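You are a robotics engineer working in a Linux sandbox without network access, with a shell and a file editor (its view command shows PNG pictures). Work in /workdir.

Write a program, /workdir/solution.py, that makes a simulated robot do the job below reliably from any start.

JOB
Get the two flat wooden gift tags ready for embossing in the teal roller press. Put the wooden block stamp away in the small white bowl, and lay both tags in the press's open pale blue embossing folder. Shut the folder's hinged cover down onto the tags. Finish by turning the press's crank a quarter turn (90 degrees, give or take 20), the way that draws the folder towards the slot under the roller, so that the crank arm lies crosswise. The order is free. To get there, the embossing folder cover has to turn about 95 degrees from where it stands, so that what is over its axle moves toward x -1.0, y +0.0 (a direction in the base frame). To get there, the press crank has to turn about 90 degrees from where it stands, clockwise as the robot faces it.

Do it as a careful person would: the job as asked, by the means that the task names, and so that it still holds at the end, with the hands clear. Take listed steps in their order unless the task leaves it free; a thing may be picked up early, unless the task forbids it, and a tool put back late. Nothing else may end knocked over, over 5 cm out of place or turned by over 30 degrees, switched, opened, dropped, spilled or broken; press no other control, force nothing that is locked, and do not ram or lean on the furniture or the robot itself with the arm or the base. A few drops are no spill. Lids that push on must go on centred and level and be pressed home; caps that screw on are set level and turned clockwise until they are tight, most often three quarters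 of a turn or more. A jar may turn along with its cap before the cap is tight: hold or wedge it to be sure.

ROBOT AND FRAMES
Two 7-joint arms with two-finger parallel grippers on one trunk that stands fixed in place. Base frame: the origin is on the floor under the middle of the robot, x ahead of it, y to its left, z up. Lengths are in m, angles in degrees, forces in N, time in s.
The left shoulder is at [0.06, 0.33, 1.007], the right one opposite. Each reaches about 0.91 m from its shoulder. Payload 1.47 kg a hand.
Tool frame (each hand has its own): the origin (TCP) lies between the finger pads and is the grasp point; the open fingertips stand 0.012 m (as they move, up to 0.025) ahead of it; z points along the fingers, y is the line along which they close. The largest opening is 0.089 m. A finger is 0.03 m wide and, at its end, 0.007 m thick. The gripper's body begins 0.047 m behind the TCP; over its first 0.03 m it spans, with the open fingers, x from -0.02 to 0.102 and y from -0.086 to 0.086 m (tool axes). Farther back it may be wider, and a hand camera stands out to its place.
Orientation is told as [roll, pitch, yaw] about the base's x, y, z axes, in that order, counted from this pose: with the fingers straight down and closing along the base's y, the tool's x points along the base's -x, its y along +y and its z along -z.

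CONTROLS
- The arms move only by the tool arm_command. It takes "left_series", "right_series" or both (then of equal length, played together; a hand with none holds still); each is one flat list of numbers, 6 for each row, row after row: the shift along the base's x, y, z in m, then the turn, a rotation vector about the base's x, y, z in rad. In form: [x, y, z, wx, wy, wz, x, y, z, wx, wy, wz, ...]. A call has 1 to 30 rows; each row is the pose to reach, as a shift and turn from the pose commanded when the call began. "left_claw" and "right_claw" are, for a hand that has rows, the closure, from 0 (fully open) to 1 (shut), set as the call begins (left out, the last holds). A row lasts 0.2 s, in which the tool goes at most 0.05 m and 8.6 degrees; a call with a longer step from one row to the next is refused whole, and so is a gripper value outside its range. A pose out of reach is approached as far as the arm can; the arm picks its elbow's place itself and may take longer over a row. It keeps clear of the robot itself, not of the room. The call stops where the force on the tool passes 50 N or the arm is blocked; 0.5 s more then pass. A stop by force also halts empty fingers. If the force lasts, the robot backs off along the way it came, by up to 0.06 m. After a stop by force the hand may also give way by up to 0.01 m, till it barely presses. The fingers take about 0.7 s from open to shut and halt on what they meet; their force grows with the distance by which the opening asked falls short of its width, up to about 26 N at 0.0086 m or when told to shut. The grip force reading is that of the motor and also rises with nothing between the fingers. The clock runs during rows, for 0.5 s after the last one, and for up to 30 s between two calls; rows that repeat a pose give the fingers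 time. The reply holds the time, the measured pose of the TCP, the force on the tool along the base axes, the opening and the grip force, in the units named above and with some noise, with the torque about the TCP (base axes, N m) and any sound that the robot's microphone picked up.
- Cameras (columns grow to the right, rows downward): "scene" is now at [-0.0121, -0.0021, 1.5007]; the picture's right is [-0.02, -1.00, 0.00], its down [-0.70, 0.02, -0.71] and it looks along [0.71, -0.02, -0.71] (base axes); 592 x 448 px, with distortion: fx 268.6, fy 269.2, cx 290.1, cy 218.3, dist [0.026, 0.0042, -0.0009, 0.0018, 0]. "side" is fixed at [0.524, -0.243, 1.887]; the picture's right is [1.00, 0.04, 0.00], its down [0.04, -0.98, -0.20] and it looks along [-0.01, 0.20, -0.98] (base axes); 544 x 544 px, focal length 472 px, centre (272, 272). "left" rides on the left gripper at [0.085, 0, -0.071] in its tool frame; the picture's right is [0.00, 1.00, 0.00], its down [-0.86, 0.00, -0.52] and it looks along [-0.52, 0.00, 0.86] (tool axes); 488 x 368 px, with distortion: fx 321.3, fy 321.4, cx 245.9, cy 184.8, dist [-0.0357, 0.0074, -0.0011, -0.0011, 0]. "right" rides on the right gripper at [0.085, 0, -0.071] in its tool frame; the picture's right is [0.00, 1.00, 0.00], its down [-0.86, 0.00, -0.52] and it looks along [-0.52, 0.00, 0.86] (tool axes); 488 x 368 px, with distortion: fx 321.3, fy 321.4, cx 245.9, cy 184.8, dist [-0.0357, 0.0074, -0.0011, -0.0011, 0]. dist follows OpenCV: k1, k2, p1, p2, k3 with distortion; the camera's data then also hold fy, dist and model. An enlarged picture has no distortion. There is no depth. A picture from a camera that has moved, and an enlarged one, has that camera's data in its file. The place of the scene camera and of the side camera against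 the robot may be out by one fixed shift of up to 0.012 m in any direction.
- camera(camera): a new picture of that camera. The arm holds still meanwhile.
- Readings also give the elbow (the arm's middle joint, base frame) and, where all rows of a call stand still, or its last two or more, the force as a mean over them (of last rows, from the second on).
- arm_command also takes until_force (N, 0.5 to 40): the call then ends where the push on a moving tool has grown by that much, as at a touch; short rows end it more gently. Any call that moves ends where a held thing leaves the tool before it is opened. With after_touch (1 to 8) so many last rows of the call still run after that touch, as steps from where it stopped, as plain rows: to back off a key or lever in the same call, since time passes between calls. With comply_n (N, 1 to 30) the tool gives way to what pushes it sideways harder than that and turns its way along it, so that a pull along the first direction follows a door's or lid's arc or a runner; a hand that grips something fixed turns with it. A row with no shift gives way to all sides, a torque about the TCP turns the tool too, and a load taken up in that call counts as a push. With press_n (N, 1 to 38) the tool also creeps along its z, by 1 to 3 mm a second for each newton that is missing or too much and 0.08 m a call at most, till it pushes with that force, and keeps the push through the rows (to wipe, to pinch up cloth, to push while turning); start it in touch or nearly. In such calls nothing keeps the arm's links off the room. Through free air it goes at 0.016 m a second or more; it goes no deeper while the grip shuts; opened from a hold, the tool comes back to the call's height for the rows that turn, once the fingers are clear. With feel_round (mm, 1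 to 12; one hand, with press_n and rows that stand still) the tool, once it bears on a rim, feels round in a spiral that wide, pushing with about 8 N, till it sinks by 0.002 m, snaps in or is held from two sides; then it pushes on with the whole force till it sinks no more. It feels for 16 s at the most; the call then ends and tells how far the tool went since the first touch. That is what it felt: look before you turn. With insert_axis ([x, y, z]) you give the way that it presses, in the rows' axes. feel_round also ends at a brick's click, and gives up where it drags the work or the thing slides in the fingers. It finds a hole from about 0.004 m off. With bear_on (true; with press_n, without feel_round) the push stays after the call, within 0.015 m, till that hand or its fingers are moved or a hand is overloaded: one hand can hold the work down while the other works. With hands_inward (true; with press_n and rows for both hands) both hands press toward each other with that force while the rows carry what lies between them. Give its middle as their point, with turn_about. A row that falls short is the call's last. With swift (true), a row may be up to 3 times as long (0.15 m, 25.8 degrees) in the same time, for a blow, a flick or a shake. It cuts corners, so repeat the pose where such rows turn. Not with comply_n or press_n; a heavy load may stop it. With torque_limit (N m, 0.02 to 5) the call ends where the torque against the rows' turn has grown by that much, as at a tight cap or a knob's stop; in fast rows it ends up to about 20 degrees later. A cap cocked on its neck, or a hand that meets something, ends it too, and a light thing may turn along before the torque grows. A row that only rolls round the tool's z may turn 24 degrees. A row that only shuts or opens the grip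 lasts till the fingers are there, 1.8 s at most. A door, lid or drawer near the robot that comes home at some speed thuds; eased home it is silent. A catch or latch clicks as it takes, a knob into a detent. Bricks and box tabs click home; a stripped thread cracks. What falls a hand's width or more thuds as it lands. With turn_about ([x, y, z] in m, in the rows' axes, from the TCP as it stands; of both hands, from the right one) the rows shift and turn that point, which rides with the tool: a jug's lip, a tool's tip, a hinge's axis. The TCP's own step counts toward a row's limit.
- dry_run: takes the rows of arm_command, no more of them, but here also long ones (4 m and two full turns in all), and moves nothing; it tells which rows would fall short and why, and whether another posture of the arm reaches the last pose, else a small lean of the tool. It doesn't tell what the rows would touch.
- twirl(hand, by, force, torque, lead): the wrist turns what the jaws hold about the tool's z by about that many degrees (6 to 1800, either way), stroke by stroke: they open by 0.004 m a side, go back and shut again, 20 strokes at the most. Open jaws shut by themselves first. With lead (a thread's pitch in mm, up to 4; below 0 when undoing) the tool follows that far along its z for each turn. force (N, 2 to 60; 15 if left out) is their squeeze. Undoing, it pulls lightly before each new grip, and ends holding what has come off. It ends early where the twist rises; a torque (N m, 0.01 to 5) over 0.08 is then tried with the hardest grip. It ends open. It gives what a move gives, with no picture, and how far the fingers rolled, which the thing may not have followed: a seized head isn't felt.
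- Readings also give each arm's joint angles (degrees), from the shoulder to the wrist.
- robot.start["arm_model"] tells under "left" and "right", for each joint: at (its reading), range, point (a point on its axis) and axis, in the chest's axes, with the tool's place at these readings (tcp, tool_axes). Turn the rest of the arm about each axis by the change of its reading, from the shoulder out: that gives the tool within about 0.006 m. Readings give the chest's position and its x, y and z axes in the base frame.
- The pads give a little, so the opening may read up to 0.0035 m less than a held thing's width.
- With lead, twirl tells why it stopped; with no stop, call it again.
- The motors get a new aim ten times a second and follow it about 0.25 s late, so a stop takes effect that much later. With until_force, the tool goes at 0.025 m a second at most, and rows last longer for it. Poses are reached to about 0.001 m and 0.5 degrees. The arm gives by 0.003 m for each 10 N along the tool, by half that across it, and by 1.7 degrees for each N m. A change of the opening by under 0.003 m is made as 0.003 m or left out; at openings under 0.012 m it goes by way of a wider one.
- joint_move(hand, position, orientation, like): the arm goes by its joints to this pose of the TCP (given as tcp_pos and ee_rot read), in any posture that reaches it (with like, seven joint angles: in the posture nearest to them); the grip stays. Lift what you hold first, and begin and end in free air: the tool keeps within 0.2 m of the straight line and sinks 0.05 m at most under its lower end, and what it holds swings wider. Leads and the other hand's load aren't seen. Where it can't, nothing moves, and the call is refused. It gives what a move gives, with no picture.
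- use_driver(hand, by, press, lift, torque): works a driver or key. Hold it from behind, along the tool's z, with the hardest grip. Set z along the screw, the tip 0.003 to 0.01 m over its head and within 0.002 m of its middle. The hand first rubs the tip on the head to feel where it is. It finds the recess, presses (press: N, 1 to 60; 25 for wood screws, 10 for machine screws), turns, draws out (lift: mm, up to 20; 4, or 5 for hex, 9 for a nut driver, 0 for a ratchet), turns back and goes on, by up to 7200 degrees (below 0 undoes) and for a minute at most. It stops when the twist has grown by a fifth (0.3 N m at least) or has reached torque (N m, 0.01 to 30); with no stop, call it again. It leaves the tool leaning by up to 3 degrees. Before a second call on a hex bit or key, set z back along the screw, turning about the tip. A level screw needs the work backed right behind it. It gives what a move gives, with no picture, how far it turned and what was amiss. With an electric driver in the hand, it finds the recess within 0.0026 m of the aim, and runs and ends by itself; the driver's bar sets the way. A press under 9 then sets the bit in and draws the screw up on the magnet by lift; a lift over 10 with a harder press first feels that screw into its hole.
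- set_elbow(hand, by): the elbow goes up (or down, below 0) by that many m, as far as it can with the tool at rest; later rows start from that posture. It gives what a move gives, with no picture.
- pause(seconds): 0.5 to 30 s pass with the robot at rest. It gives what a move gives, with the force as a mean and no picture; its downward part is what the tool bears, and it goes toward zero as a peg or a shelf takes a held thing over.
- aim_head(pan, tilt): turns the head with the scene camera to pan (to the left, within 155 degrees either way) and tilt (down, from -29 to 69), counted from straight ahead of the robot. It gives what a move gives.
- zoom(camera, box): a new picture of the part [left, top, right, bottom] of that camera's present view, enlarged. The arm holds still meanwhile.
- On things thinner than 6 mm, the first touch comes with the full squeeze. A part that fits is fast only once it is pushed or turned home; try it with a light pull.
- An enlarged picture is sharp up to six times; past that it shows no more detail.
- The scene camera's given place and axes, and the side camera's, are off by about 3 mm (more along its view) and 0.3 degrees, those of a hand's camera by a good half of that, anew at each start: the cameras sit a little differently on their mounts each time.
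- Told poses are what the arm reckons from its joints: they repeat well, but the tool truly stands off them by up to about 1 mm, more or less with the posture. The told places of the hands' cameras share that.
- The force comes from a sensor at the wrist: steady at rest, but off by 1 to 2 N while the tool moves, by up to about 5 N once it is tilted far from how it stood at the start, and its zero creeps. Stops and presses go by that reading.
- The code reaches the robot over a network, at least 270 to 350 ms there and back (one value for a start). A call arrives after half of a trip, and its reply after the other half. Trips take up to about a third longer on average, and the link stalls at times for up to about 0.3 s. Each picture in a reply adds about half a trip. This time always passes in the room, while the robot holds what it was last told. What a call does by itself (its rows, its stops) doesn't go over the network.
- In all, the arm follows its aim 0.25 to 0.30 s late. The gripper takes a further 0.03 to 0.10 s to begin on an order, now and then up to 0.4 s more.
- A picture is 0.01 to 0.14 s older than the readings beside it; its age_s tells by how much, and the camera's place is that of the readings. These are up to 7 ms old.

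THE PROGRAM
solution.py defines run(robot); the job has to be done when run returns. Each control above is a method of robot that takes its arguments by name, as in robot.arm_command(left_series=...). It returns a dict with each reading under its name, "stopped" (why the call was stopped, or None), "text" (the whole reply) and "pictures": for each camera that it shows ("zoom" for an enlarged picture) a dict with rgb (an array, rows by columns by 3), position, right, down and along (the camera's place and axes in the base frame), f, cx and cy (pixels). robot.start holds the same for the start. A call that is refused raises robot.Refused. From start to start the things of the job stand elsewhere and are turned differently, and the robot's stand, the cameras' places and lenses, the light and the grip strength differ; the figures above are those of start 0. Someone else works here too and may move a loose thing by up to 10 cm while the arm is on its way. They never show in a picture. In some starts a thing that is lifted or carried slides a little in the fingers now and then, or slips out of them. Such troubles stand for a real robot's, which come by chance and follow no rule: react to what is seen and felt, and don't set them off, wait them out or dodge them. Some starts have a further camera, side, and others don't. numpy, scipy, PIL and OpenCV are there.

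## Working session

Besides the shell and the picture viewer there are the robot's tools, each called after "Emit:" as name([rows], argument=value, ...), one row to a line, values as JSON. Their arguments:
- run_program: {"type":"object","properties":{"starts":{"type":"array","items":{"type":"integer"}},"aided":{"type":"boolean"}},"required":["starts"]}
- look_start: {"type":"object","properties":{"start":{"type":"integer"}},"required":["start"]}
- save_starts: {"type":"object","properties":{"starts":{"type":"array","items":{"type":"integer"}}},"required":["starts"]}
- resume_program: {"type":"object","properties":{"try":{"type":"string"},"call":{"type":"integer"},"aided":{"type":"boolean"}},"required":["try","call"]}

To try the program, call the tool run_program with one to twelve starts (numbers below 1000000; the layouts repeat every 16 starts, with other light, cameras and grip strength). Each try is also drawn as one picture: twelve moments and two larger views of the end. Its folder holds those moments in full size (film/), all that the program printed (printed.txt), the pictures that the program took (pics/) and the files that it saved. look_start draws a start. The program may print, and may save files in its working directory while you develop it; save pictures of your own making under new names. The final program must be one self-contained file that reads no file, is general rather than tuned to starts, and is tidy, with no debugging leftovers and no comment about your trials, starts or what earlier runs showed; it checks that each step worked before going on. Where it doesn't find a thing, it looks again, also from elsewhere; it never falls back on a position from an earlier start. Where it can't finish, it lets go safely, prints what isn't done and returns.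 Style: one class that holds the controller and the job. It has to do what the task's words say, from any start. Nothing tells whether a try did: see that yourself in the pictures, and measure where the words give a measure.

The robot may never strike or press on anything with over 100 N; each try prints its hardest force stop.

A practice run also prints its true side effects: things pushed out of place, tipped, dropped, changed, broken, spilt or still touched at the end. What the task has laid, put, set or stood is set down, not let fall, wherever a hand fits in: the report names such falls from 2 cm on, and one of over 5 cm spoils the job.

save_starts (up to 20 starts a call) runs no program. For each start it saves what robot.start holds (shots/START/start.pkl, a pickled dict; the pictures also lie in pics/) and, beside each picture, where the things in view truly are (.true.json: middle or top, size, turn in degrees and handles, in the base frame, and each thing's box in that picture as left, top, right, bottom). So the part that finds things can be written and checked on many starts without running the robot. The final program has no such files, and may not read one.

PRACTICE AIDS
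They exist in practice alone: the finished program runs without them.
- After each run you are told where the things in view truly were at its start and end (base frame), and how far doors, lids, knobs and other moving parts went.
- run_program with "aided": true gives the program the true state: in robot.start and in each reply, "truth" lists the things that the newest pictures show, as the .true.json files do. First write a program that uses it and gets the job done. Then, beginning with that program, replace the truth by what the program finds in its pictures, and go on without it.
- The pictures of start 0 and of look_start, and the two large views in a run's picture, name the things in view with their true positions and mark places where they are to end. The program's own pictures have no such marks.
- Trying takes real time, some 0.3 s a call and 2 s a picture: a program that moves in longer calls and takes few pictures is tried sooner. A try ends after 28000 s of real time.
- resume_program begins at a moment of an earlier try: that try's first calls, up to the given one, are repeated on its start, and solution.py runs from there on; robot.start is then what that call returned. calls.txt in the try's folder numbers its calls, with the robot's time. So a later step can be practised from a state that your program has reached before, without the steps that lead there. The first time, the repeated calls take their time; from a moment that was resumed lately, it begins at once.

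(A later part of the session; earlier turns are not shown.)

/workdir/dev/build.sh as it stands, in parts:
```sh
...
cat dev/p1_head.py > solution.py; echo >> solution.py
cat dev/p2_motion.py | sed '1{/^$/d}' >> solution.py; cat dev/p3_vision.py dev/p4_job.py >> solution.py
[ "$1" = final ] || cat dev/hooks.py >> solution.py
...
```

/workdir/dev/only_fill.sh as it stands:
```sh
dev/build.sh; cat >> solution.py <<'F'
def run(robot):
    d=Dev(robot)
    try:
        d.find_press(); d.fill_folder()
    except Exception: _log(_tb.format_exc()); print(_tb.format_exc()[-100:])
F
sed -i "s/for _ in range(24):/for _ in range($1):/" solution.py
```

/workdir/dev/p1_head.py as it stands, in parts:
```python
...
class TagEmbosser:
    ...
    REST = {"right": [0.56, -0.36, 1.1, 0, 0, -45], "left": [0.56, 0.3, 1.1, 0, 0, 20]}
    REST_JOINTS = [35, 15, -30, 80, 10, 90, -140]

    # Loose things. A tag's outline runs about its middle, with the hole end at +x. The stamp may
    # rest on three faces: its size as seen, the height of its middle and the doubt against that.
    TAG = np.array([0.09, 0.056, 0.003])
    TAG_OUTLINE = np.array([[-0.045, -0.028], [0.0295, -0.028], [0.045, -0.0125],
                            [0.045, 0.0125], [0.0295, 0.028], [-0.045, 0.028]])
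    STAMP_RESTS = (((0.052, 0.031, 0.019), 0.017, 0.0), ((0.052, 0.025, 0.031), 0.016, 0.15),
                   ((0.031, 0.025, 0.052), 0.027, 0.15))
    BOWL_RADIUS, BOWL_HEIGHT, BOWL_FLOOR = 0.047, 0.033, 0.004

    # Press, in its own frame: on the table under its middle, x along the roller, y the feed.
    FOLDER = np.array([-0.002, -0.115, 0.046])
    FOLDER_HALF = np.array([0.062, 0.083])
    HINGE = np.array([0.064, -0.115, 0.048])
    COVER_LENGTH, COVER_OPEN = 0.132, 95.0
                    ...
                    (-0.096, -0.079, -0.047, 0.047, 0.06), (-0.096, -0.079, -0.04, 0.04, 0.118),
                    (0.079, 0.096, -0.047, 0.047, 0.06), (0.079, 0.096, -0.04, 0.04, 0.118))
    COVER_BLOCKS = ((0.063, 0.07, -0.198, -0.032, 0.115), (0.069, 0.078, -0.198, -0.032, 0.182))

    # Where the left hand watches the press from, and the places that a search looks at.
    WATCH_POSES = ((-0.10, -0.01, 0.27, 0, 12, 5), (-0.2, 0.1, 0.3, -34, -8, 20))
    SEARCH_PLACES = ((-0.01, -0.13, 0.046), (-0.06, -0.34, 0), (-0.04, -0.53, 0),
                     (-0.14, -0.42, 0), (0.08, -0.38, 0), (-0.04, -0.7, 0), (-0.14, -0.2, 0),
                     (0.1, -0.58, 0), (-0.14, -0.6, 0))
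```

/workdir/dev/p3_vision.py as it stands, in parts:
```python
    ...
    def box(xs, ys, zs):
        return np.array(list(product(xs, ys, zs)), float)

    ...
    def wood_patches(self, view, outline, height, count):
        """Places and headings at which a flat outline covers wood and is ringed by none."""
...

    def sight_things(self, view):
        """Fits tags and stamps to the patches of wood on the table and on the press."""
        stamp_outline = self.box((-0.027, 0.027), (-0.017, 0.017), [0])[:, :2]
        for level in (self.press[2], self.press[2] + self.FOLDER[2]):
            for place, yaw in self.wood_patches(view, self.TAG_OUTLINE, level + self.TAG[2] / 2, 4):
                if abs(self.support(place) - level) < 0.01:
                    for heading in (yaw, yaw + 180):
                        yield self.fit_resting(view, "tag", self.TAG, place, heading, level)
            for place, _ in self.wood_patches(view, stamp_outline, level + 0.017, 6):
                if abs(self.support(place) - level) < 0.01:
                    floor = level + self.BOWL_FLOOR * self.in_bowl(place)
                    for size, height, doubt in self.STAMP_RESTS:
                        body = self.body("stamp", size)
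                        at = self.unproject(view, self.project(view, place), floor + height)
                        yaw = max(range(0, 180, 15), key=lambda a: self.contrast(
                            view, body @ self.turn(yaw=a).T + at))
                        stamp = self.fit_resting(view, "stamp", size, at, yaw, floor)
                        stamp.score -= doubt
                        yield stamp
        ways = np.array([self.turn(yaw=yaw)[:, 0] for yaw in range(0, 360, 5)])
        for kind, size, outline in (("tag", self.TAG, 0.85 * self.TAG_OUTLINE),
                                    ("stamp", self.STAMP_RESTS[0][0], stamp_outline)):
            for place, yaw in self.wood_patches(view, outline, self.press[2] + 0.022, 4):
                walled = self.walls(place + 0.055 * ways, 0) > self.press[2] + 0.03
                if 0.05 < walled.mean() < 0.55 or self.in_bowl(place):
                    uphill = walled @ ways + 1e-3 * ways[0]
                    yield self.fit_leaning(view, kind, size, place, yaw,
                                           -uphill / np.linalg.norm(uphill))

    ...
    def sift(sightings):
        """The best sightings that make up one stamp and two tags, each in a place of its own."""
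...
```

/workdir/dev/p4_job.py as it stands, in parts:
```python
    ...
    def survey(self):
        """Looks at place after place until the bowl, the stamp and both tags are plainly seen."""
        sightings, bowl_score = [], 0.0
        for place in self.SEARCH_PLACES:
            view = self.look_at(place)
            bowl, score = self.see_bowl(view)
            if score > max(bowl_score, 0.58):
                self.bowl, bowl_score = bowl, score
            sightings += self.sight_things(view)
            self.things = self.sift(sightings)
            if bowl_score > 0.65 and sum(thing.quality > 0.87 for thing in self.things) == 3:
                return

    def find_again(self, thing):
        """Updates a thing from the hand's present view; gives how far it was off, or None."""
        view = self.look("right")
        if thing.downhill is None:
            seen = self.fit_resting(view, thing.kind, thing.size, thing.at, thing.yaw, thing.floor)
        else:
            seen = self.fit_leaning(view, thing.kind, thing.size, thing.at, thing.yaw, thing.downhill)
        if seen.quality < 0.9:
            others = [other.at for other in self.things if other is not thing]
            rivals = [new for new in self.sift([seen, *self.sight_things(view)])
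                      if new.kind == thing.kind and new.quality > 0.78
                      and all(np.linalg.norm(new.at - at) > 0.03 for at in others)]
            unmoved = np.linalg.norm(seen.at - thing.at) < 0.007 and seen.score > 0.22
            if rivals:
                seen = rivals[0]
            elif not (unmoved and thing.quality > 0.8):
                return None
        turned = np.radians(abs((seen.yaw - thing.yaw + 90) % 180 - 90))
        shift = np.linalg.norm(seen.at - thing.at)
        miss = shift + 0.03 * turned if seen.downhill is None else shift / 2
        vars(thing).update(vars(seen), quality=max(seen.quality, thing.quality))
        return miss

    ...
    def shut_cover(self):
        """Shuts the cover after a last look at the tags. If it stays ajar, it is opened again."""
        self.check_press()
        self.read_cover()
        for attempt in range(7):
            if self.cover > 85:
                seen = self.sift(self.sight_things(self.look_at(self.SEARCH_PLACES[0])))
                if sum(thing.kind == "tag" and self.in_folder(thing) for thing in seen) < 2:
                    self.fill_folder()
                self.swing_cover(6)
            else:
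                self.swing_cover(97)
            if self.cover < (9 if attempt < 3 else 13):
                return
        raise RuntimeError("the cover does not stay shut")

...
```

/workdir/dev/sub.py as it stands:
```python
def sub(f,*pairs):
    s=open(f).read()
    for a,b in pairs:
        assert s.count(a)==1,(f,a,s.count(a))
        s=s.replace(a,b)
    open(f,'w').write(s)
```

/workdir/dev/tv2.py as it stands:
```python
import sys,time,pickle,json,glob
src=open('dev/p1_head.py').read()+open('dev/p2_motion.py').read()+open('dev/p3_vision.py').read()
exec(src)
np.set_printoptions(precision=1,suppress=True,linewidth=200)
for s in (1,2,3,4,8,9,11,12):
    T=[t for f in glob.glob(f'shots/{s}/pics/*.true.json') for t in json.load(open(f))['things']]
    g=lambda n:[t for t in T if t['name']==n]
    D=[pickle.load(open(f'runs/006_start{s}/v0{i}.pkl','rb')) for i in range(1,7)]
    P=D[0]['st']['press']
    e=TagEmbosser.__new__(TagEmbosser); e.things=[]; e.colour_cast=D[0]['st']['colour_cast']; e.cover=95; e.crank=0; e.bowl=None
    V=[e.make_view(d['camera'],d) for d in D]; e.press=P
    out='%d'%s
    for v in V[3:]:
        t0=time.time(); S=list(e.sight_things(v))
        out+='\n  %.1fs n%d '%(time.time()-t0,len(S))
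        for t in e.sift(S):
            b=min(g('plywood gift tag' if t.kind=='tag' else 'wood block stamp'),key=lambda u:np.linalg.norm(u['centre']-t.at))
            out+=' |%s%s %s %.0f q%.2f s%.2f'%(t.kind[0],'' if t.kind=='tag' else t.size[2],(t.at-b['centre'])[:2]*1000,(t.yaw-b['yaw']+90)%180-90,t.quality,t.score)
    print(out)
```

```bash
cd /workdir; cat dev/hooks.py; cat dev/lg.sh; echo; cut -c1-220 runs/023_start110/log.txt | head -120
```

```text
# ======== dev hooks ========
import pickle as _pk, time as _tm, traceback as _tb
_L=open('log.txt','w')
def _log(*a): print(*a,file=_L,flush=True)
def _f(x):
    if isinstance(x,SimpleNamespace):
        if hasattr(x,'matrix'): return 'view'
        if hasattr(x,'quality'): return '<%s %s y%.0f q%.2f h%.3f%s>'%(x.kind,np.round(x.at,4),x.yaw,x.quality,x.size[2],'' if x.downhill is None else ' LEAN%s'%x.downhill.round(1))
        if hasattr(x,'shape'): return '<held c%s w%.4f>'%(np.round((x.shape.min(0)+x.shape.max(0))/2,4),x.width)
        return str({k:_f(v) for k,v in vars(x).items()})
    if isinstance(x,(list,tuple)): return '['+', '.join(_f(v) for v in x)+']'
    if isinstance(x,np.ndarray): return str(np.round(x,4).tolist())
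    if isinstance(x,float): return '%.4f'%x
    return str(x)
np.set_printoptions(suppress=True,linewidth=200)
class Dev(TagEmbosser):
    n=0; k=0
    def call(self,control,**a):
        self.k+=1
        try: rep=super().call(control,**a)
        except self.robot.Refused as e:
            _log('  REFUSED',control,e); raise
        if control in('arm_command','joint_move'):
            h=a.get('hand') or ('left' if 'left_series' in a else 'right')
            extra=[l for l in rep['text'].split('\n') if ':' not in l[:45] or 'sound' in l or 'hear' in l or 'stopped' in l]
            extra=[l[:190] for l in extra if 'allow a turn' not in l and 'changed by as much' not in l]
            _log('    #%d %.1f %s n%d'%(self.k,rep['clock'],h[0],len(a.get(h+'_series',[]))//6),rep[h+'_tcp_pos'],rep[h+'_ee_rot'],'F',rep[h+'_ft_force'],'op',rep[h+'_opening'],'J',[int(j) for j in rep[h+'_joint angles']],'STOP' if rep['stopped'] else '',*extra)
        if control=='camera':
            self.n+=1; c=a['camera']
            st={k:getattr(self,k) for k in ('press','bowl','things','held','cover','crank','colour_cast')}
            _pk.dump(dict(rep['pictures'][c],camera=c,truth=rep.get('truth'),st=st,pose=self.pose(c) if c!='scene' else None,opening=rep.get(c+'_opening')),open('v%02d.pkl'%self.n,'wb'))
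            T=rep.get('truth') or []
            _log('  #%d pic'%self.k,self.n,c,*['%s%s y%s t%s'%(t['name'][:4],t['centre'],t['yaw'],t['tilt']) for t in T if t['name'][:4] in('wood','plyw','bead')],*['%s=%s'%(t['name'][-5:],t['now']) for t in T if t['name'][-5:] in('cover','crank')])
        return rep
def _wrap(name,show=()):
    def f(self,*a,**k):
        t=_tm.process_time(); r=getattr(TagEmbosser,name)(self,*a,**k)
        _log(name,_f(list(a)),'->',_f(r),*['%s=%s'%(s,_f(getattr(self,s))) for s in show],'cpu%.1f'%(_tm.process_time()-t))
        return r
    setattr(Dev,name,f)
for _n,_s in dict(measure_press=('press','watch_bias'),check_press=(),survey=('bowl','things'),find_again=(),approach=(),pick_up=('held',),carry=(),check_load=('held',),set_down=(),read_angle=(),free_slot=(),plan_laying=(),rest=(),drag=(),plan_drag=(),put_aside=(),fill_folder=('press',)).items():
    if hasattr(TagEmbosser,_n): _wrap(_n,_s)
def _sb(self,view):
    r=TagEmbosser.see_bowl(self,view)
    if r[1]>.4: _log('see_bowl',_f(r[0]),'%.2f'%r[1])
    return r
Dev.see_bowl=_sb
def run(robot):
    d=Dev(robot)
    try: d.run()
    except Exception: _log(_tb.format_exc()); print(_tb.format_exc()[-600:])
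    print('clock',d.state['clock'],'pics',d.n,'calls',d.k)
#!/bin/sh
# dev/lg.sh RUN FROM TO : compact log without moves
grep -v '^    #' $1/log.txt | grep -v '^check_press\|^see_bowl\|^put_aside\|^free_slot\| left wood' | sed 's/bead\[[^]]*\] y[^ ]* t0//; s/cover=.*//; s/ cpu0\..//' | cut -c1-${W:-220} | sed -n "$2,$3p"

  #2 pic 1 scene wood[0.535, -0.266, 0.777] y-90.0 t0 bead[0.534, -0.266, 0.776] y127.0 t0 plyw[0.58, -0.025, 0.779] y0.0 t40 plyw[0.603, 0.103, 0.807] y-180.0 t0 cover=95.1 crank=0.0
  #3 pic 2 left wood[0.535, -0.266, 0.777] y-90.0 t0 bead[0.534, -0.266, 0.776] y127.0 t0 plyw[0.58, -0.025, 0.779] y0.0 t40 plyw[0.603, 0.103, 0.807] y-180.0 t0 cover=95.1 crank=0.0
  #4 pic 3 right wood[0.535, -0.266, 0.777] y-90.0 t0 bead[0.534, -0.266, 0.776] y127.0 t0 plyw[0.58, -0.025, 0.779] y0.0 t40 plyw[0.603, 0.103, 0.807] y-180.0 t0 cover=95.1 crank=0.0
    #5 182.2 r n2 [0.5642, -0.1509, 1.0596] [0.2, 15.0, -24.2] F [0.6, -0.6, -0.3] op 0.0888 J [15, 22, 0, 71, 9, 97, -140] 
    #6 184.0 r n0 [0.5595, -0.3601, 1.0999] [0.0, 0.1, -44.9] F [0.4, -0.5, 0.2] op 0.0888 J [27, 5, -33, 89, 3, 85, -140] 
rest [right] -> None cpu0.0
    #7 187.3 l n12 [0.5104, 0.1856, 1.0296] [0.1, 12.1, 5.0] F [-0.2, 0.0, 0.4] op 0.0888 J [65, 14, -57, 94, 14, 89, -168] 
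  #8 pic 4 left wood[0.535, -0.266, 0.777] y-90.0 t0 bead[0.534, -0.266, 0.776] y127.0 t0 plyw[0.58, -0.025, 0.779] y0.0 t40 plyw[0.603, 0.103, 0.807] y-180.0 t0 cover=95.1 crank=0.0
    #9 191.0 l n12 [0.4118, 0.2969, 1.0602] [-34.0, -8.2, 20.1] F [-0.2, -0.4, 0.4] op 0.0888 J [46, -56, -43, 144, -12, 57, -147] 
  #10 pic 5 left wood[0.535, -0.266, 0.777] y-90.0 t0 bead[0.534, -0.266, 0.776] y127.0 t0 plyw[0.58, -0.025, 0.779] y0.0 t40 plyw[0.603, 0.103, 0.807] y-180.0 t0 cover=95.1 crank=0.0
measure_press [] -> True press=[0.6098, 0.1967, 0.7613, 0.0714] watch_bias=[-0.0006, -0.0006, 0.0, -0.1487] cpu0.1
  #11 pic 6 left wood[0.535, -0.266, 0.777] y-90.0 t0 bead[0.534, -0.266, 0.776] y127.0 t0 plyw[0.58, -0.025, 0.779] y0.0 t40 plyw[0.603, 0.103, 0.807] y-180.0 t0 cover=95.1 crank=0.0
check_press [] -> None cpu0.0
    #12 195.8 r n14 [0.5558, 0.0733, 0.9804] [0.2, -7.8, -9.1] F [0.2, -0.3, 0.4] op 0.0888 J [49, 30, -11, 76, 0, 69, -131] 
  #13 pic 7 right wood[0.535, -0.266, 0.777] y-90.0 t0 bead[0.534, -0.266, 0.776] y127.0 t0 plyw[0.58, -0.025, 0.779] y0.0 t40 plyw[0.603, 0.103, 0.807] y-180.0 t0 cover=95.1 crank=0.0
    #14 199.7 r n8 [0.5659, -0.1505, 1.0067] [-0.1, 15.0, -24.0] F [0.2, -0.3, 0.1] op 0.0888 J [28, 23, -17, 79, 15, 90, -145] 
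  #15 pic 8 right wood[0.535, -0.266, 0.777] y-90.0 t0 bead[0.534, -0.266, 0.776] y127.0 t0 plyw[0.58, -0.025, 0.779] y0.0 t40 plyw[0.603, 0.103, 0.807] y-180.0 t0 cover=95.1 crank=0.0
see_bowl [0.5312, -0.2635, 0.7943] 0.81
survey [] -> None bowl=[0.5312, -0.2635, 0.7943] things=[<tag [0.6025 0.103  0.8088] y180 q0.99 h0.003>, <stamp [ 0.5333 -0.2646  0.7823] y89 q1.00 h0.019>, <tag [ 0.5883 -0.0257  0.7814] y360 q0.99 h0.003 LEAN[-0. -1.  
free_slot [] -> [-0.008, -0.164, 0.046] cpu0.0
approach [<tag [ 0.5883 -0.0257  0.7814] y360 q0.99 h0.003 LEAN[-0. -1.  0.]>] -> None cpu0.0
plan_drag [<tag [ 0.5883 -0.0257  0.7814] y360 q0.99 h0.003 LEAN[-0. -1.  0.]>] -> [[0.4982, -0.0341, 0.796, 0.0, 20.0, -90.0741], [0.5883, -0.0342, 0.796, 0.0, 20.0, -90.0741]] cpu0.1
    #16 204.9 r n12 [0.4976, -0.0337, 0.8765] [0.1, 19.9, -90.1] F [0.3, -0.5, 0.7] op 0.0888 J [47, 12, -18, 120, 33, 41, -84] 
    #17 207.0 r n3 [0.4976, -0.0338, 0.8765] [0.1, 19.9, -90.0] F [0.4, -0.5, 0.8] op 0.0 J [47, 12, -18, 120, 33, 41, -84] 
    #18 211.2 r n17 [0.4983, -0.034, 0.7961] [0.1, 19.9, -90.0] F [0.0, -0.6, 0.6] op 0.0 J [43, 22, -13, 121, 43, 33, -94] 
    #19 216.5 r n22 [0.5842, -0.0343, 0.7962] [0.1, 19.9, -90.0] F [0.2, -0.3, 0.3] op 0.0 J [37, 34, -13, 102, 40, 41, -93] 
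    #20 217.7 r n1 [0.5886, -0.0346, 0.7957] [-0.4, 19.9, -90.2] F [0.1, -0.6, 0.2] op 0.0 J [36, 34, -13, 101, 39, 43, -93] 
    #21 219.1 r n3 [0.5888, -0.0339, 0.821] [-0.4, 19.9, -90.2] F [0.1, -0.2, 0.4] op 0.0 J [38, 32, -16, 101, 39, 45, -92] 
drag [<tag [ 0.5883 -0.0257  0.7814] y360 q0.99 h0.003 LEAN[-0. -1.  0.]>] -> None cpu0.1
pick_up [<tag [ 0.5883 -0.0257  0.7814] y360 q0.99 h0.003 LEAN[-0. -1.  0.]>] -> False held=None cpu0.1
put_aside [] -> None cpu0.0
  #22 pic 9 left wood[0.535, -0.266, 0.777] y-90.0 t0 bead[0.534, -0.266, 0.776] y127.0 t0 plyw[0.605, -0.035, 0.761] y0.0 t0 plyw[0.603, 0.103, 0.807] y-180.0 t0 cover=95.1 crank=0.0
check_press [] -> None cpu0.0
    #23 223.9 r n17 [0.5557, 0.0737, 0.9797] [0.2, -7.8, -8.7] F [0.4, -0.5, 0.4] op 0.0 J [49, 30, -11, 76, 0, 69, -131] 
    #24 225.9 r n3 [0.5558, 0.0736, 0.9796] [0.2, -7.8, -8.7] F [0.3, -0.3, 0.4] op 0.0888 J [49, 30, -11, 76, 0, 69, -131] 
  #25 pic 10 right wood[0.535, -0.266, 0.777] y-90.0 t0 bead[0.534, -0.266, 0.776] y127.0 t0 plyw[0.605, -0.035, 0.761] y0.0 t0 plyw[0.603, 0.103, 0.807] y-180.0 t0 cover=95.1 crank=0.0
    #26 229.9 r n8 [0.5651, -0.151, 1.0073] [-0.2, 14.9, -24.3] F [0.4, -0.2, 0.1] op 0.0888 J [28, 22, -17, 80, 15, 90, -145] 
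  #27 pic 11 right wood[0.535, -0.266, 0.777] y-90.0 t0 bead[0.534, -0.266, 0.776] y127.0 t0 plyw[0.605, -0.035, 0.761] y0.0 t0 plyw[0.603, 0.103, 0.807] y-180.0 t0 cover=95.1 crank=0.0
see_bowl [0.5313, -0.2628, 0.7943] 0.85
survey [] -> None bowl=[0.5313, -0.2628, 0.7943] things=[<tag [0.6026 0.1028 0.8088] y180 q1.00 h0.003>, <stamp [ 0.5334 -0.2647  0.7823] y89 q1.00 h0.019>, <tag [ 0.6029 -0.0357  0.7628] y-0 q1.00 h0.003>] cpu2.4
free_slot [] -> [-0.008, -0.164, 0.046] cpu0.0
approach [<tag [ 0.6029 -0.0357  0.7628] y-0 q1.00 h0.003>] -> None cpu0.1
plan_drag [<tag [ 0.6029 -0.0357  0.7628] y-0 q1.00 h0.003>] -> [[0.6029, -0.0357, 0.7893, 0.0, 0.0, -76.5559], [0.6029, -0.0907, 0.7893, 0.0, 0.0, -76.5559]] cpu0.4
    #28 235.3 r n11 [0.6025, -0.035, 0.8688] [0.1, 0.0, -76.6] F [0.2, -0.4, 0.5] op 0.0888 J [46, 35, -23, 86, 15, 60, -83] 
  #29 pic 12 right wood[0.535, -0.266, 0.777] y-90.0 t0 bead[0.534, -0.266, 0.776] y127.0 t0 plyw[0.605, -0.035, 0.761] y0.0 t0 plyw[0.603, 0.103, 0.807] y-180.0 t0 cover=95.1 crank=0.0
find_again [<tag [ 0.6156 -0.0328  0.7748] y-3 q1.00 h0.003 LEAN[ 0.2 -1.   0. ]>] -> 0.0088 cpu0.8
plan_drag [<tag [ 0.6156 -0.0328  0.7748] y-3 q1.00 h0.003 LEAN[ 0.2 -1.   0. ]>] -> [[0.5251, -0.0474, 0.7923, 0.0, 0.0, -76.8745], [0.6156, -0.0328, 0.7923, 0.0, 0.0, -76.8745]] cpu0.1
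    #30 238.2 r n4 [0.5257, -0.048, 0.8726] [0.2, 0.0, -76.5] F [0.1, -0.4, 0.5] op 0.0888 J [52, 21, -23, 107, 10, 53, -79] 
    #31 240.2 r n3 [0.5255, -0.0479, 0.8728] [0.1, 0.0, -76.5] F [0.1, -0.5, 0.4] op 0.0 J [52, 21, -23, 107, 10, 53, -79] 
    #32 244.5 r n17 [0.5248, -0.0478, 0.7925] [0.1, 0.0, -77.0] F [0.5, -0.2, 0.2] op 0.0 J [51, 29, -22, 110, 15, 43, -82] 
    #33 249.8 r n22 [0.6119, -0.0332, 0.7921] [-0.3, 0.1, -77.0] F [0.3, -0.3, 0.2] op 0.0 J [44, 43, -20, 85, 18, 53, -85] 
    #34 250.8 r n1 [0.6158, -0.0323, 0.792] [0.2, 0.0, -77.0] F [0.2, -0.4, 0.2] op 0.0 J [43, 44, -20, 85, 17, 53, -85] 
    #35 252.3 r n3 [0.6162, -0.0327, 0.8171] [0.2, 0.0, -77.1] F [0.3, -0.2, 0.6] op 0.0 J [44, 42, -21, 84, 16, 56, -84] 
drag [<tag [ 0.6156 -0.0328  0.7748] y-3 q1.00 h0.003 LEAN[ 0.2 -1.   0. ]>] -> None cpu1.2
pick_up [<tag [ 0.6156 -0.0328  0.7748] y-3 q1.00 h0.003 LEAN[ 0.2 -1.   0. ]>] -> False held=None cpu1.4
put_aside [] -> None cpu0.0
Traceback (most recent call last):
  File "solution.py", line 1206, in run
    d.find_press(); d.fill_folder()
                    ~~~~~~~~~~~~~^^
  File "solution.py", line 1187, in f
    t=_tm.process_time(); r=getattr(TagEmbosser,name)(self,*a,**k)
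                            ~~~~~~~~~~~~~~~~~~~~~~~~~^^^^^^^^^^^^^
  File "solution.py", line 1048, in fill_folder
    raise RuntimeError("the stamp and the tags could not all be found and placed")
RuntimeError: the stamp and the tags could not all be found and placed
```

```bash
cd /workdir; cat dev/maps.py; cat dev/t_sight.py; python3 dev/maps.py runs/023_start110/v12.pkl runs/023_start110/v11.pkl
```

```text
import sys,pickle,numpy as np,cv2
src=open('dev/p1_head.py').read()+open('dev/p3_vision.py').read()
exec(src)
rows=[]
for f in sys.argv[1:]:
    d=pickle.load(open(f,'rb'))
    e=TagEmbosser(); e.colour_cast=dict(d['st']['colour_cast'])
    v=e.make_view(d['camera'],d)
    m=np.stack([np.clip(v.wood,0,1),np.clip(v.teal,0,1),1-v.seen],-1)*255
    rows.append(np.vstack([d['rgb'],m.astype(np.uint8)]))
n=4
while len(rows)%n: rows.append(rows[0]*0)
im=np.vstack([np.hstack(rows[i:i+n]) for i in range(0,len(rows),n)])
cv2.imwrite('pics/v.png',im[...,::-1])
import sys,pickle
exec(open('solution.py').read().split('# ======== dev hooks')[0])
np.set_printoptions(precision=3,suppress=True,linewidth=200)
def load(f):
    d=pickle.load(open(f,'rb')); e=TagEmbosser(SimpleNamespace(start=pickle.load(open('shots/0/start.pkl','rb')))); vars(e).update(d['st']); return e,e.make_view(d['camera'],d),d
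if __name__=='__main__':
  for f in sys.argv[1:]:
    e,v,d=load(f)
    print(f,[(t['name'][:4],t['centre'],t['yaw'],t['tilt']) for t in d['truth'] or [] if t['name'][:4] in('wood','plyw')])
    for t in sorted(e.sight_things(v),key=lambda t:-t.quality-t.score)[:6]: print('  ',t.kind,t.at,round(t.yaw),'q%.2f s%.2f'%(t.quality,t.score),t.downhill)
```

View /workdir/pics/v.png

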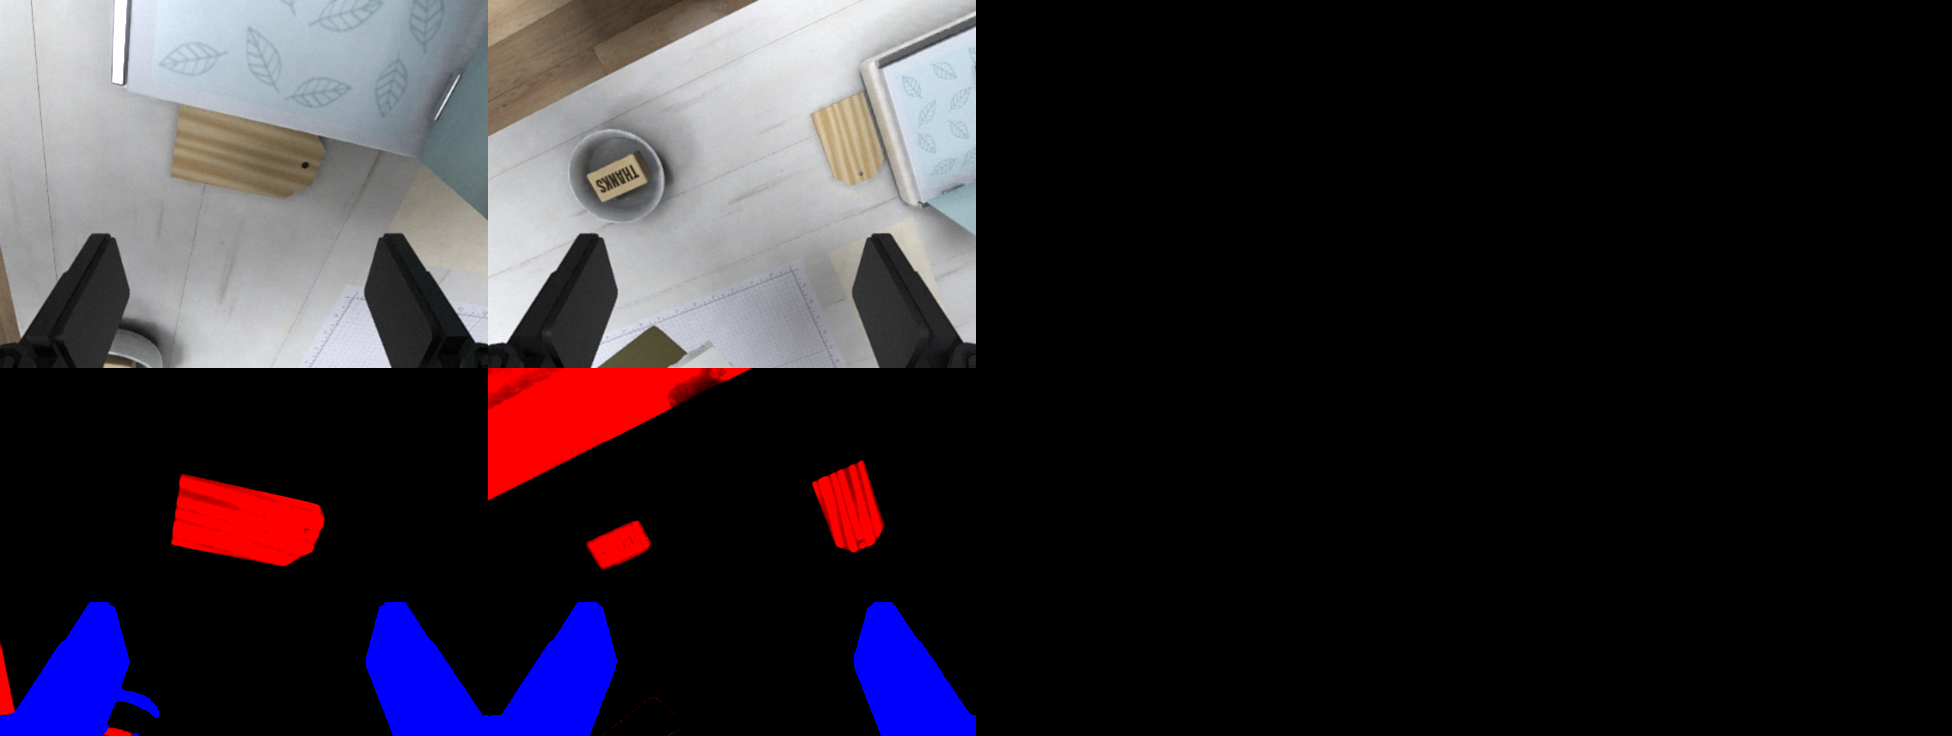

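```bash
cd /workdir; cat dev/sub.py; python3 - <<'E'
import sys; sys.path.insert(0,'dev')
from sub import sub
sub('dev/p3_vision.py',
('''    def sight_things(self, view):
        """Fits tags and stamps to the patches of wood on the table and on the press."""
        stamp_outline = self.box((-0.027, 0.027), (-0.017, 0.017), [0])[:, :2]
''','''    def sight_resting(self, view):
        """Fits tags and stamps to the patches of wood on the table and on the press."""
'''),
('''self.wood_patches(view, stamp_outline, level + 0.017, 6)''','''self.wood_patches(view, self.STAMP_OUTLINE, level + 0.017, 6)'''),
('''                        yield stamp
        ways = np.array''','''                        yield stamp

    def sight_leaning(self, view):
        """Fits leaning tags and stamps to the patches of wood beside the press and the bowl."""
        ways = np.array'''),
('''("stamp", self.STAMP_RESTS[0][0], stamp_outline)):''','''("stamp", self.STAMP_RESTS[0][0], self.STAMP_OUTLINE)):'''))
sub('dev/p1_head.py',
('''    STAMP_RESTS = ''','''    STAMP_OUTLINE = np.array(list(product((-0.027, 0.027), (-0.017, 0.017))))
    STAMP_RESTS = '''),
('''(-0.14, -0.6, 0))
    def __init__''','''(-0.14, -0.6, 0))

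    def __init__'''))
sub('dev/p4_job.py',
('''sightings += self.sight_things(view)''','''sightings += [*self.sight_resting(view), *self.sight_leaning(view)]'''),
('''self.sift([seen, *self.sight_things(view)])''','''self.sift([seen, *self.sight_resting(view)])'''),
('''self.sift(self.sight_things(self.look_at''','''self.sift(self.sight_resting(self.look_at'''))
E
grep -n sight_things dev/*.py | cut -c1-150; sed -i 's/e.sight_things(v)/[*e.sight_resting(v),*e.sight_leaning(v)]/' dev/t_sight.py dev/tv2.py; sh dev/only_fill.sh 4; tail -5 runs/023_start110/calls.txt
```

```text
def sub(f,*pairs):
    s=open(f).read()
    for a,b in pairs:
        assert s.count(a)==1,(f,a,s.count(a))
        s=s.replace(a,b)
    open(f,'w').write(s)
dev/p4_job.py:51:            sightings += self.sight_things(view)
dev/p4_job.py:65:            rivals = [new for new in self.sift([seen, *self.sight_things(view)])
dev/p4_job.py:483:                seen = self.sift(self.sight_things(self.look_at(self.SEARCH_PLACES[0])))
dev/t_sight.py:10:    for t in sorted(e.sight_things(v),key=lambda t:-t.quality-t.score)[:6]: print('  ',t.kind,t.at,round(t.yaw),'q%.2f s%.2f'%(t.qua
dev/tv2.py:14:        t0=time.time(); S=list(e.sight_things(v))
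127 240.2 s arm_command
128 244.5 s arm_command
129 249.8 s arm_command
130 250.8 s arm_command
131 252.3 s arm_commandTraceback (most recent call last):
  File "<stdin>", line 18, in <module>
  File "/workdir/dev/sub.py", line 4, in sub
    assert s.count(a)==1,(f,a,s.count(a))
           ^^^^^^^^^^^^^
AssertionError: ('dev/p1_head.py', '(-0.14, -0.6, 0))\n    def __init__', 0)
```

Emit:
resume_program(try="021_start110", call=96, aided=true)

```text
start 110: the program ran to its end; ended at 196 s after 13 calls; force stops 0; side effects: plywood gift tag was let fall 4 cm into its place; picture: runs/025_start110/film.png
truly, at the start (base frame, m): wood block stamp middle [0.598, 0.085, 0.819], turned -90.0 degrees; bead dish middle [0.534, -0.266, 0.776], turned 127.0 degrees; plywood gift tag middle [0.613, -0.073, 0.761], turned -55.0 degrees; embossing folder top [0.608, 0.085, 0.806], turned -90.0 degrees; plywood gift tag middle [0.498, -0.132, 0.761], turned 71.0 degrees; embossing folder cover middle [0.68, 0.085, 0.876], turned to 95.0 degrees (shut 0.0, open 99.0); press crank middle [0.484, 0.2, 0.863], turned to 0.0 degrees (shut 0.0, open 360.0); press roller middle [0.61, 0.2, 0.831], turned to 0.0 degrees (shut 0.0, open 360.0); press bed middle [0.61, 0.085, 0.8], slid to 0.0 (shut 0.0, open 0.23)
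truly, at the end (base frame, m): wood block stamp middle [0.535, -0.266, 0.777], turned -90.0 degrees; bead dish middle [0.534, -0.266, 0.776], turned 127.0 degrees; plywood gift tag middle [0.58, -0.025, 0.779], turned 0.0 degrees; embossing folder top [0.608, 0.085, 0.806], turned -90.0 degrees; plywood gift tag middle [0.603, 0.103, 0.807], turned -180.0 degrees; embossing folder cover middle [0.68, 0.085, 0.876], turned to 95.1 degrees (shut 0.0, open 99.0); press crank middle [0.484, 0.2, 0.863], turned to 0.0 degrees (shut 0.0, open 360.0); press bed middle [0.61, 0.085, 0.8], slid to 0.0 (shut 0.0, open 0.23); press roller middle [0.61, 0.2, 0.831], turned to 0.0 degrees (shut 0.0, open 360.0); embossing press middle [0.61, 0.2, 0.819], turned -90.0 degrees; cream card middle [0.79, -0.045, 0.76], its own corners [[0.718, -0.1, 0.76], [0.866, -0.095, 0.76], [0.862, 0.01, 0.76], [0.714, 0.005, 0.76]], 100% lying open; punch plunger middle [0.759, 0.42, 0.8], slid to -0.0 (shut 0.0, open 0.016); eraser middle [0.935, -0.03, 0.766], turned -75.0 degrees
truly, parts that move: embossing folder cover turns from 0 (shut) to 99 (open) degrees: 95 at the start, 95 to 95.1 on the way, 95.1 at the end; press crank turns from 0 (shut) to 360 (open) degrees: 0 at the start, 0 to 0 on the way, 0 at the end; press roller turns from 0 (shut) to 360 (open) degrees: 0 at the start, 0 to 0 on the way, 0 at the end; press bed slides from 0 (shut) to 230 (open) mm: 0 at the start, 0 to 0 on the way, 0 at the end; punch plunger slides from 0 (shut) to 16 (open) mm: -0 at the start, -0 to -0 on the way, -0 at the end; punch lever turns from -9 (shut) to 2 (open) degrees: -9 at the start, -9 to -9 on the way, -9 at the end
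ew)
                 ^^^^^^^^^^^^^^^^^
AttributeError: 'Dev' object has no attribute 'sight_things'
```

```bash
cd /workdir; tail -3 dev/p1_head.py; head -3 dev/p2_motion.py; python3 - <<'E'
import sys; sys.path.insert(0,'dev')
from sub import sub
sub('dev/p1_head.py',
('''    STAMP_RESTS = ''','''    STAMP_OUTLINE = np.array(list(product((-0.027, 0.027), (-0.017, 0.017))))
    STAMP_RESTS = '''))
sub('dev/p4_job.py',
('''sightings += self.sight_things(view)''','''sightings += [*self.sight_resting(view), *self.sight_leaning(view)]'''),
('''self.sift([seen, *self.sight_things(view)])''','''self.sift([seen, *self.sight_resting(view)])'''),
('''self.sift(self.sight_things(self.look_at''','''self.sift(self.sight_resting(self.look_at'''))
E
grep -n sight_things dev/p*.py; sh dev/only_fill.sh 4; sed -n 55,63p solution.py; python3 dev/t_sight.py runs/023_start110/v12.pkl
```

```text
    SEARCH_PLACES = ((-0.01, -0.13, 0.046), (-0.06, -0.34, 0), (-0.04, -0.53, 0),
                     (-0.14, -0.42, 0), (0.08, -0.38, 0), (-0.04, -0.7, 0), (-0.14, -0.2, 0),
                     (0.1, -0.58, 0), (-0.14, -0.6, 0))
    def __init__(self, robot):
        self.robot = robot
        self.state = dict(robot.start)
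    # Where the left hand watches the press from, and the places that a search looks at.
    WATCH_POSES = ((-0.10, -0.01, 0.27, 0, 12, 5), (-0.2, 0.1, 0.3, -34, -8, 20))
    SEARCH_PLACES = ((-0.01, -0.13, 0.046), (-0.06, -0.34, 0), (-0.04, -0.53, 0),
                     (-0.14, -0.42, 0), (0.08, -0.38, 0), (-0.04, -0.7, 0), (-0.14, -0.2, 0),
                     (0.1, -0.58, 0), (-0.14, -0.6, 0))

    def __init__(self, robot):
        self.robot = robot
        self.state = dict(robot.start)
runs/023_start110/v12.pkl [('wood', [0.535, -0.266, 0.777], -90.0, 0), ('plyw', [0.605, -0.035, 0.761], 0.0, 0), ('plyw', [0.603, 0.103, 0.807], -180.0, 0)]
   tag [ 0.616 -0.033  0.775] -3 q0.83 s0.68 [ 0.159 -0.987  0.   ]
   tag [ 0.615 -0.034  0.773] 360 q0.82 s0.66 [ 0.001 -1.     0.   ]
   stamp [ 0.612 -0.026  0.778] 2 q0.67 s0.52 None
   stamp [ 0.612 -0.026  0.782] -8 q0.65 s0.50 [ 0.743 -0.67   0.   ]
   tag [ 0.604 -0.034  0.763] 0 q0.62 s0.53 None
   tag [ 0.604 -0.034  0.763] 360 q0.62 s0.53 None
```

Emit:
resume_program(try="021_start110", call=96, aided=true)

```text
start 110: the program ran to its end; ended at 344 s after 74 calls; force stops 0; side effects: plywood gift tag was let fall 4 cm into its place; picture: runs/026_start110/film.png
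truly, at the start (base frame, m): wood block stamp middle [0.598, 0.085, 0.819], turned -90.0 degrees; bead dish middle [0.534, -0.266, 0.776], turned 127.0 degrees; plywood gift tag middle [0.613, -0.073, 0.761], turned -55.0 degrees; embossing folder top [0.608, 0.085, 0.806], turned -90.0 degrees; plywood gift tag middle [0.498, -0.132, 0.761], turned 71.0 degrees; embossing folder cover middle [0.68, 0.085, 0.876], turned to 95.0 degrees (shut 0.0, open 99.0); press crank middle [0.484, 0.2, 0.863], turned to 0.0 degrees (shut 0.0, open 360.0); press roller middle [0.61, 0.2, 0.831], turned to 0.0 degrees (shut 0.0, open 360.0); press bed middle [0.61, 0.085, 0.8], slid to 0.0 (shut 0.0, open 0.23)
truly, at the end (base frame, m): wood block stamp middle [0.535, -0.266, 0.777], turned -90.0 degrees; bead dish middle [0.534, -0.266, 0.776], turned 127.0 degrees; plywood gift tag middle [0.586, -0.073, 0.761], turned 0.0 degrees; embossing folder top [0.608, 0.085, 0.806], turned -90.0 degrees; plywood gift tag middle [0.603, 0.103, 0.807], turned -180.0 degrees; embossing folder cover middle [0.68, 0.085, 0.876], turned to 95.1 degrees (shut 0.0, open 99.0); press crank middle [0.484, 0.2, 0.863], turned to 0.0 degrees (shut 0.0, open 360.0); press bed middle [0.61, 0.085, 0.8], slid to 0.0 (shut 0.0, open 0.23); cream card middle [0.79, -0.045, 0.76], its own corners [[0.718, -0.1, 0.76], [0.866, -0.095, 0.76], [0.862, 0.01, 0.76], [0.714, 0.005, 0.76]], 100% lying open; embossing press middle [0.61, 0.2, 0.819], turned -90.0 degrees; press roller middle [0.61, 0.2, 0.831], turned to 0.0 degrees (shut 0.0, open 360.0); crinkled foil piece middle [0.833, -0.336, 0.762], its own corners [[0.773, -0.281, 0.76], [0.8, -0.393, 0.764], [0.894, -0.389, 0.764], [0.866,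 -0.265, 0.761]], 100% lying open; white backing paper middle [0.845, -0.342, 0.763], its own corners [[0.784, -0.28, 0.761], [0.83, -0.372, 0.778], [0.905, -0.407, 0.767], [0.872, -0.26, 0.761]], 95% lying open; eraser middle [0.935, -0.03, 0.766], turned -75.0 degrees; grid paper sheet middle [0.85, -0.348, 0.76], its own corners [[0.71, -0.132, 0.76], [0.71, -0.564, 0.76], [0.99, -0.564, 0.76], [0.99, -0.132, 0.76]], 100% lying open; silicone mat middle [0.817, -0.384, 0.761], its own corners [[0.724, -0.334, 0.761], [0.767, -0.477, 0.761], [0.91, -0.433, 0.761], [0.866, -0.29, 0.761]], 100% lying open
truly, parts that move: embossing folder cover turns from 0 (shut) to 99 (open) degrees: 95 at the start, 95 to 95.1 on the way, 95.1 at the end; press crank turns from 0 (shut) to 360 (open) degrees: 0 at the start, 0 to 0 on the way, 0 at the end; press roller turns from 0 (shut) to 360 (open) degrees: 0 at the start, 0 to 0 on the way, 0 at the end; press bed slides from 0 (shut) to 230 (open) mm: 0 at the start, 0 to 0 on the way, 0 at the end; punch plunger slides from 0 (shut) to 16 (open) mm: -0 at the start, -0 to -0 on the way, -0 at the end; punch lever turns from -9 (shut) to 2 (open) degrees: -9 at the start, -9 to -9 on the way, -9 at the end
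ot all be found and placed")
RuntimeError: the stamp and the tags could not all be found and placed
```

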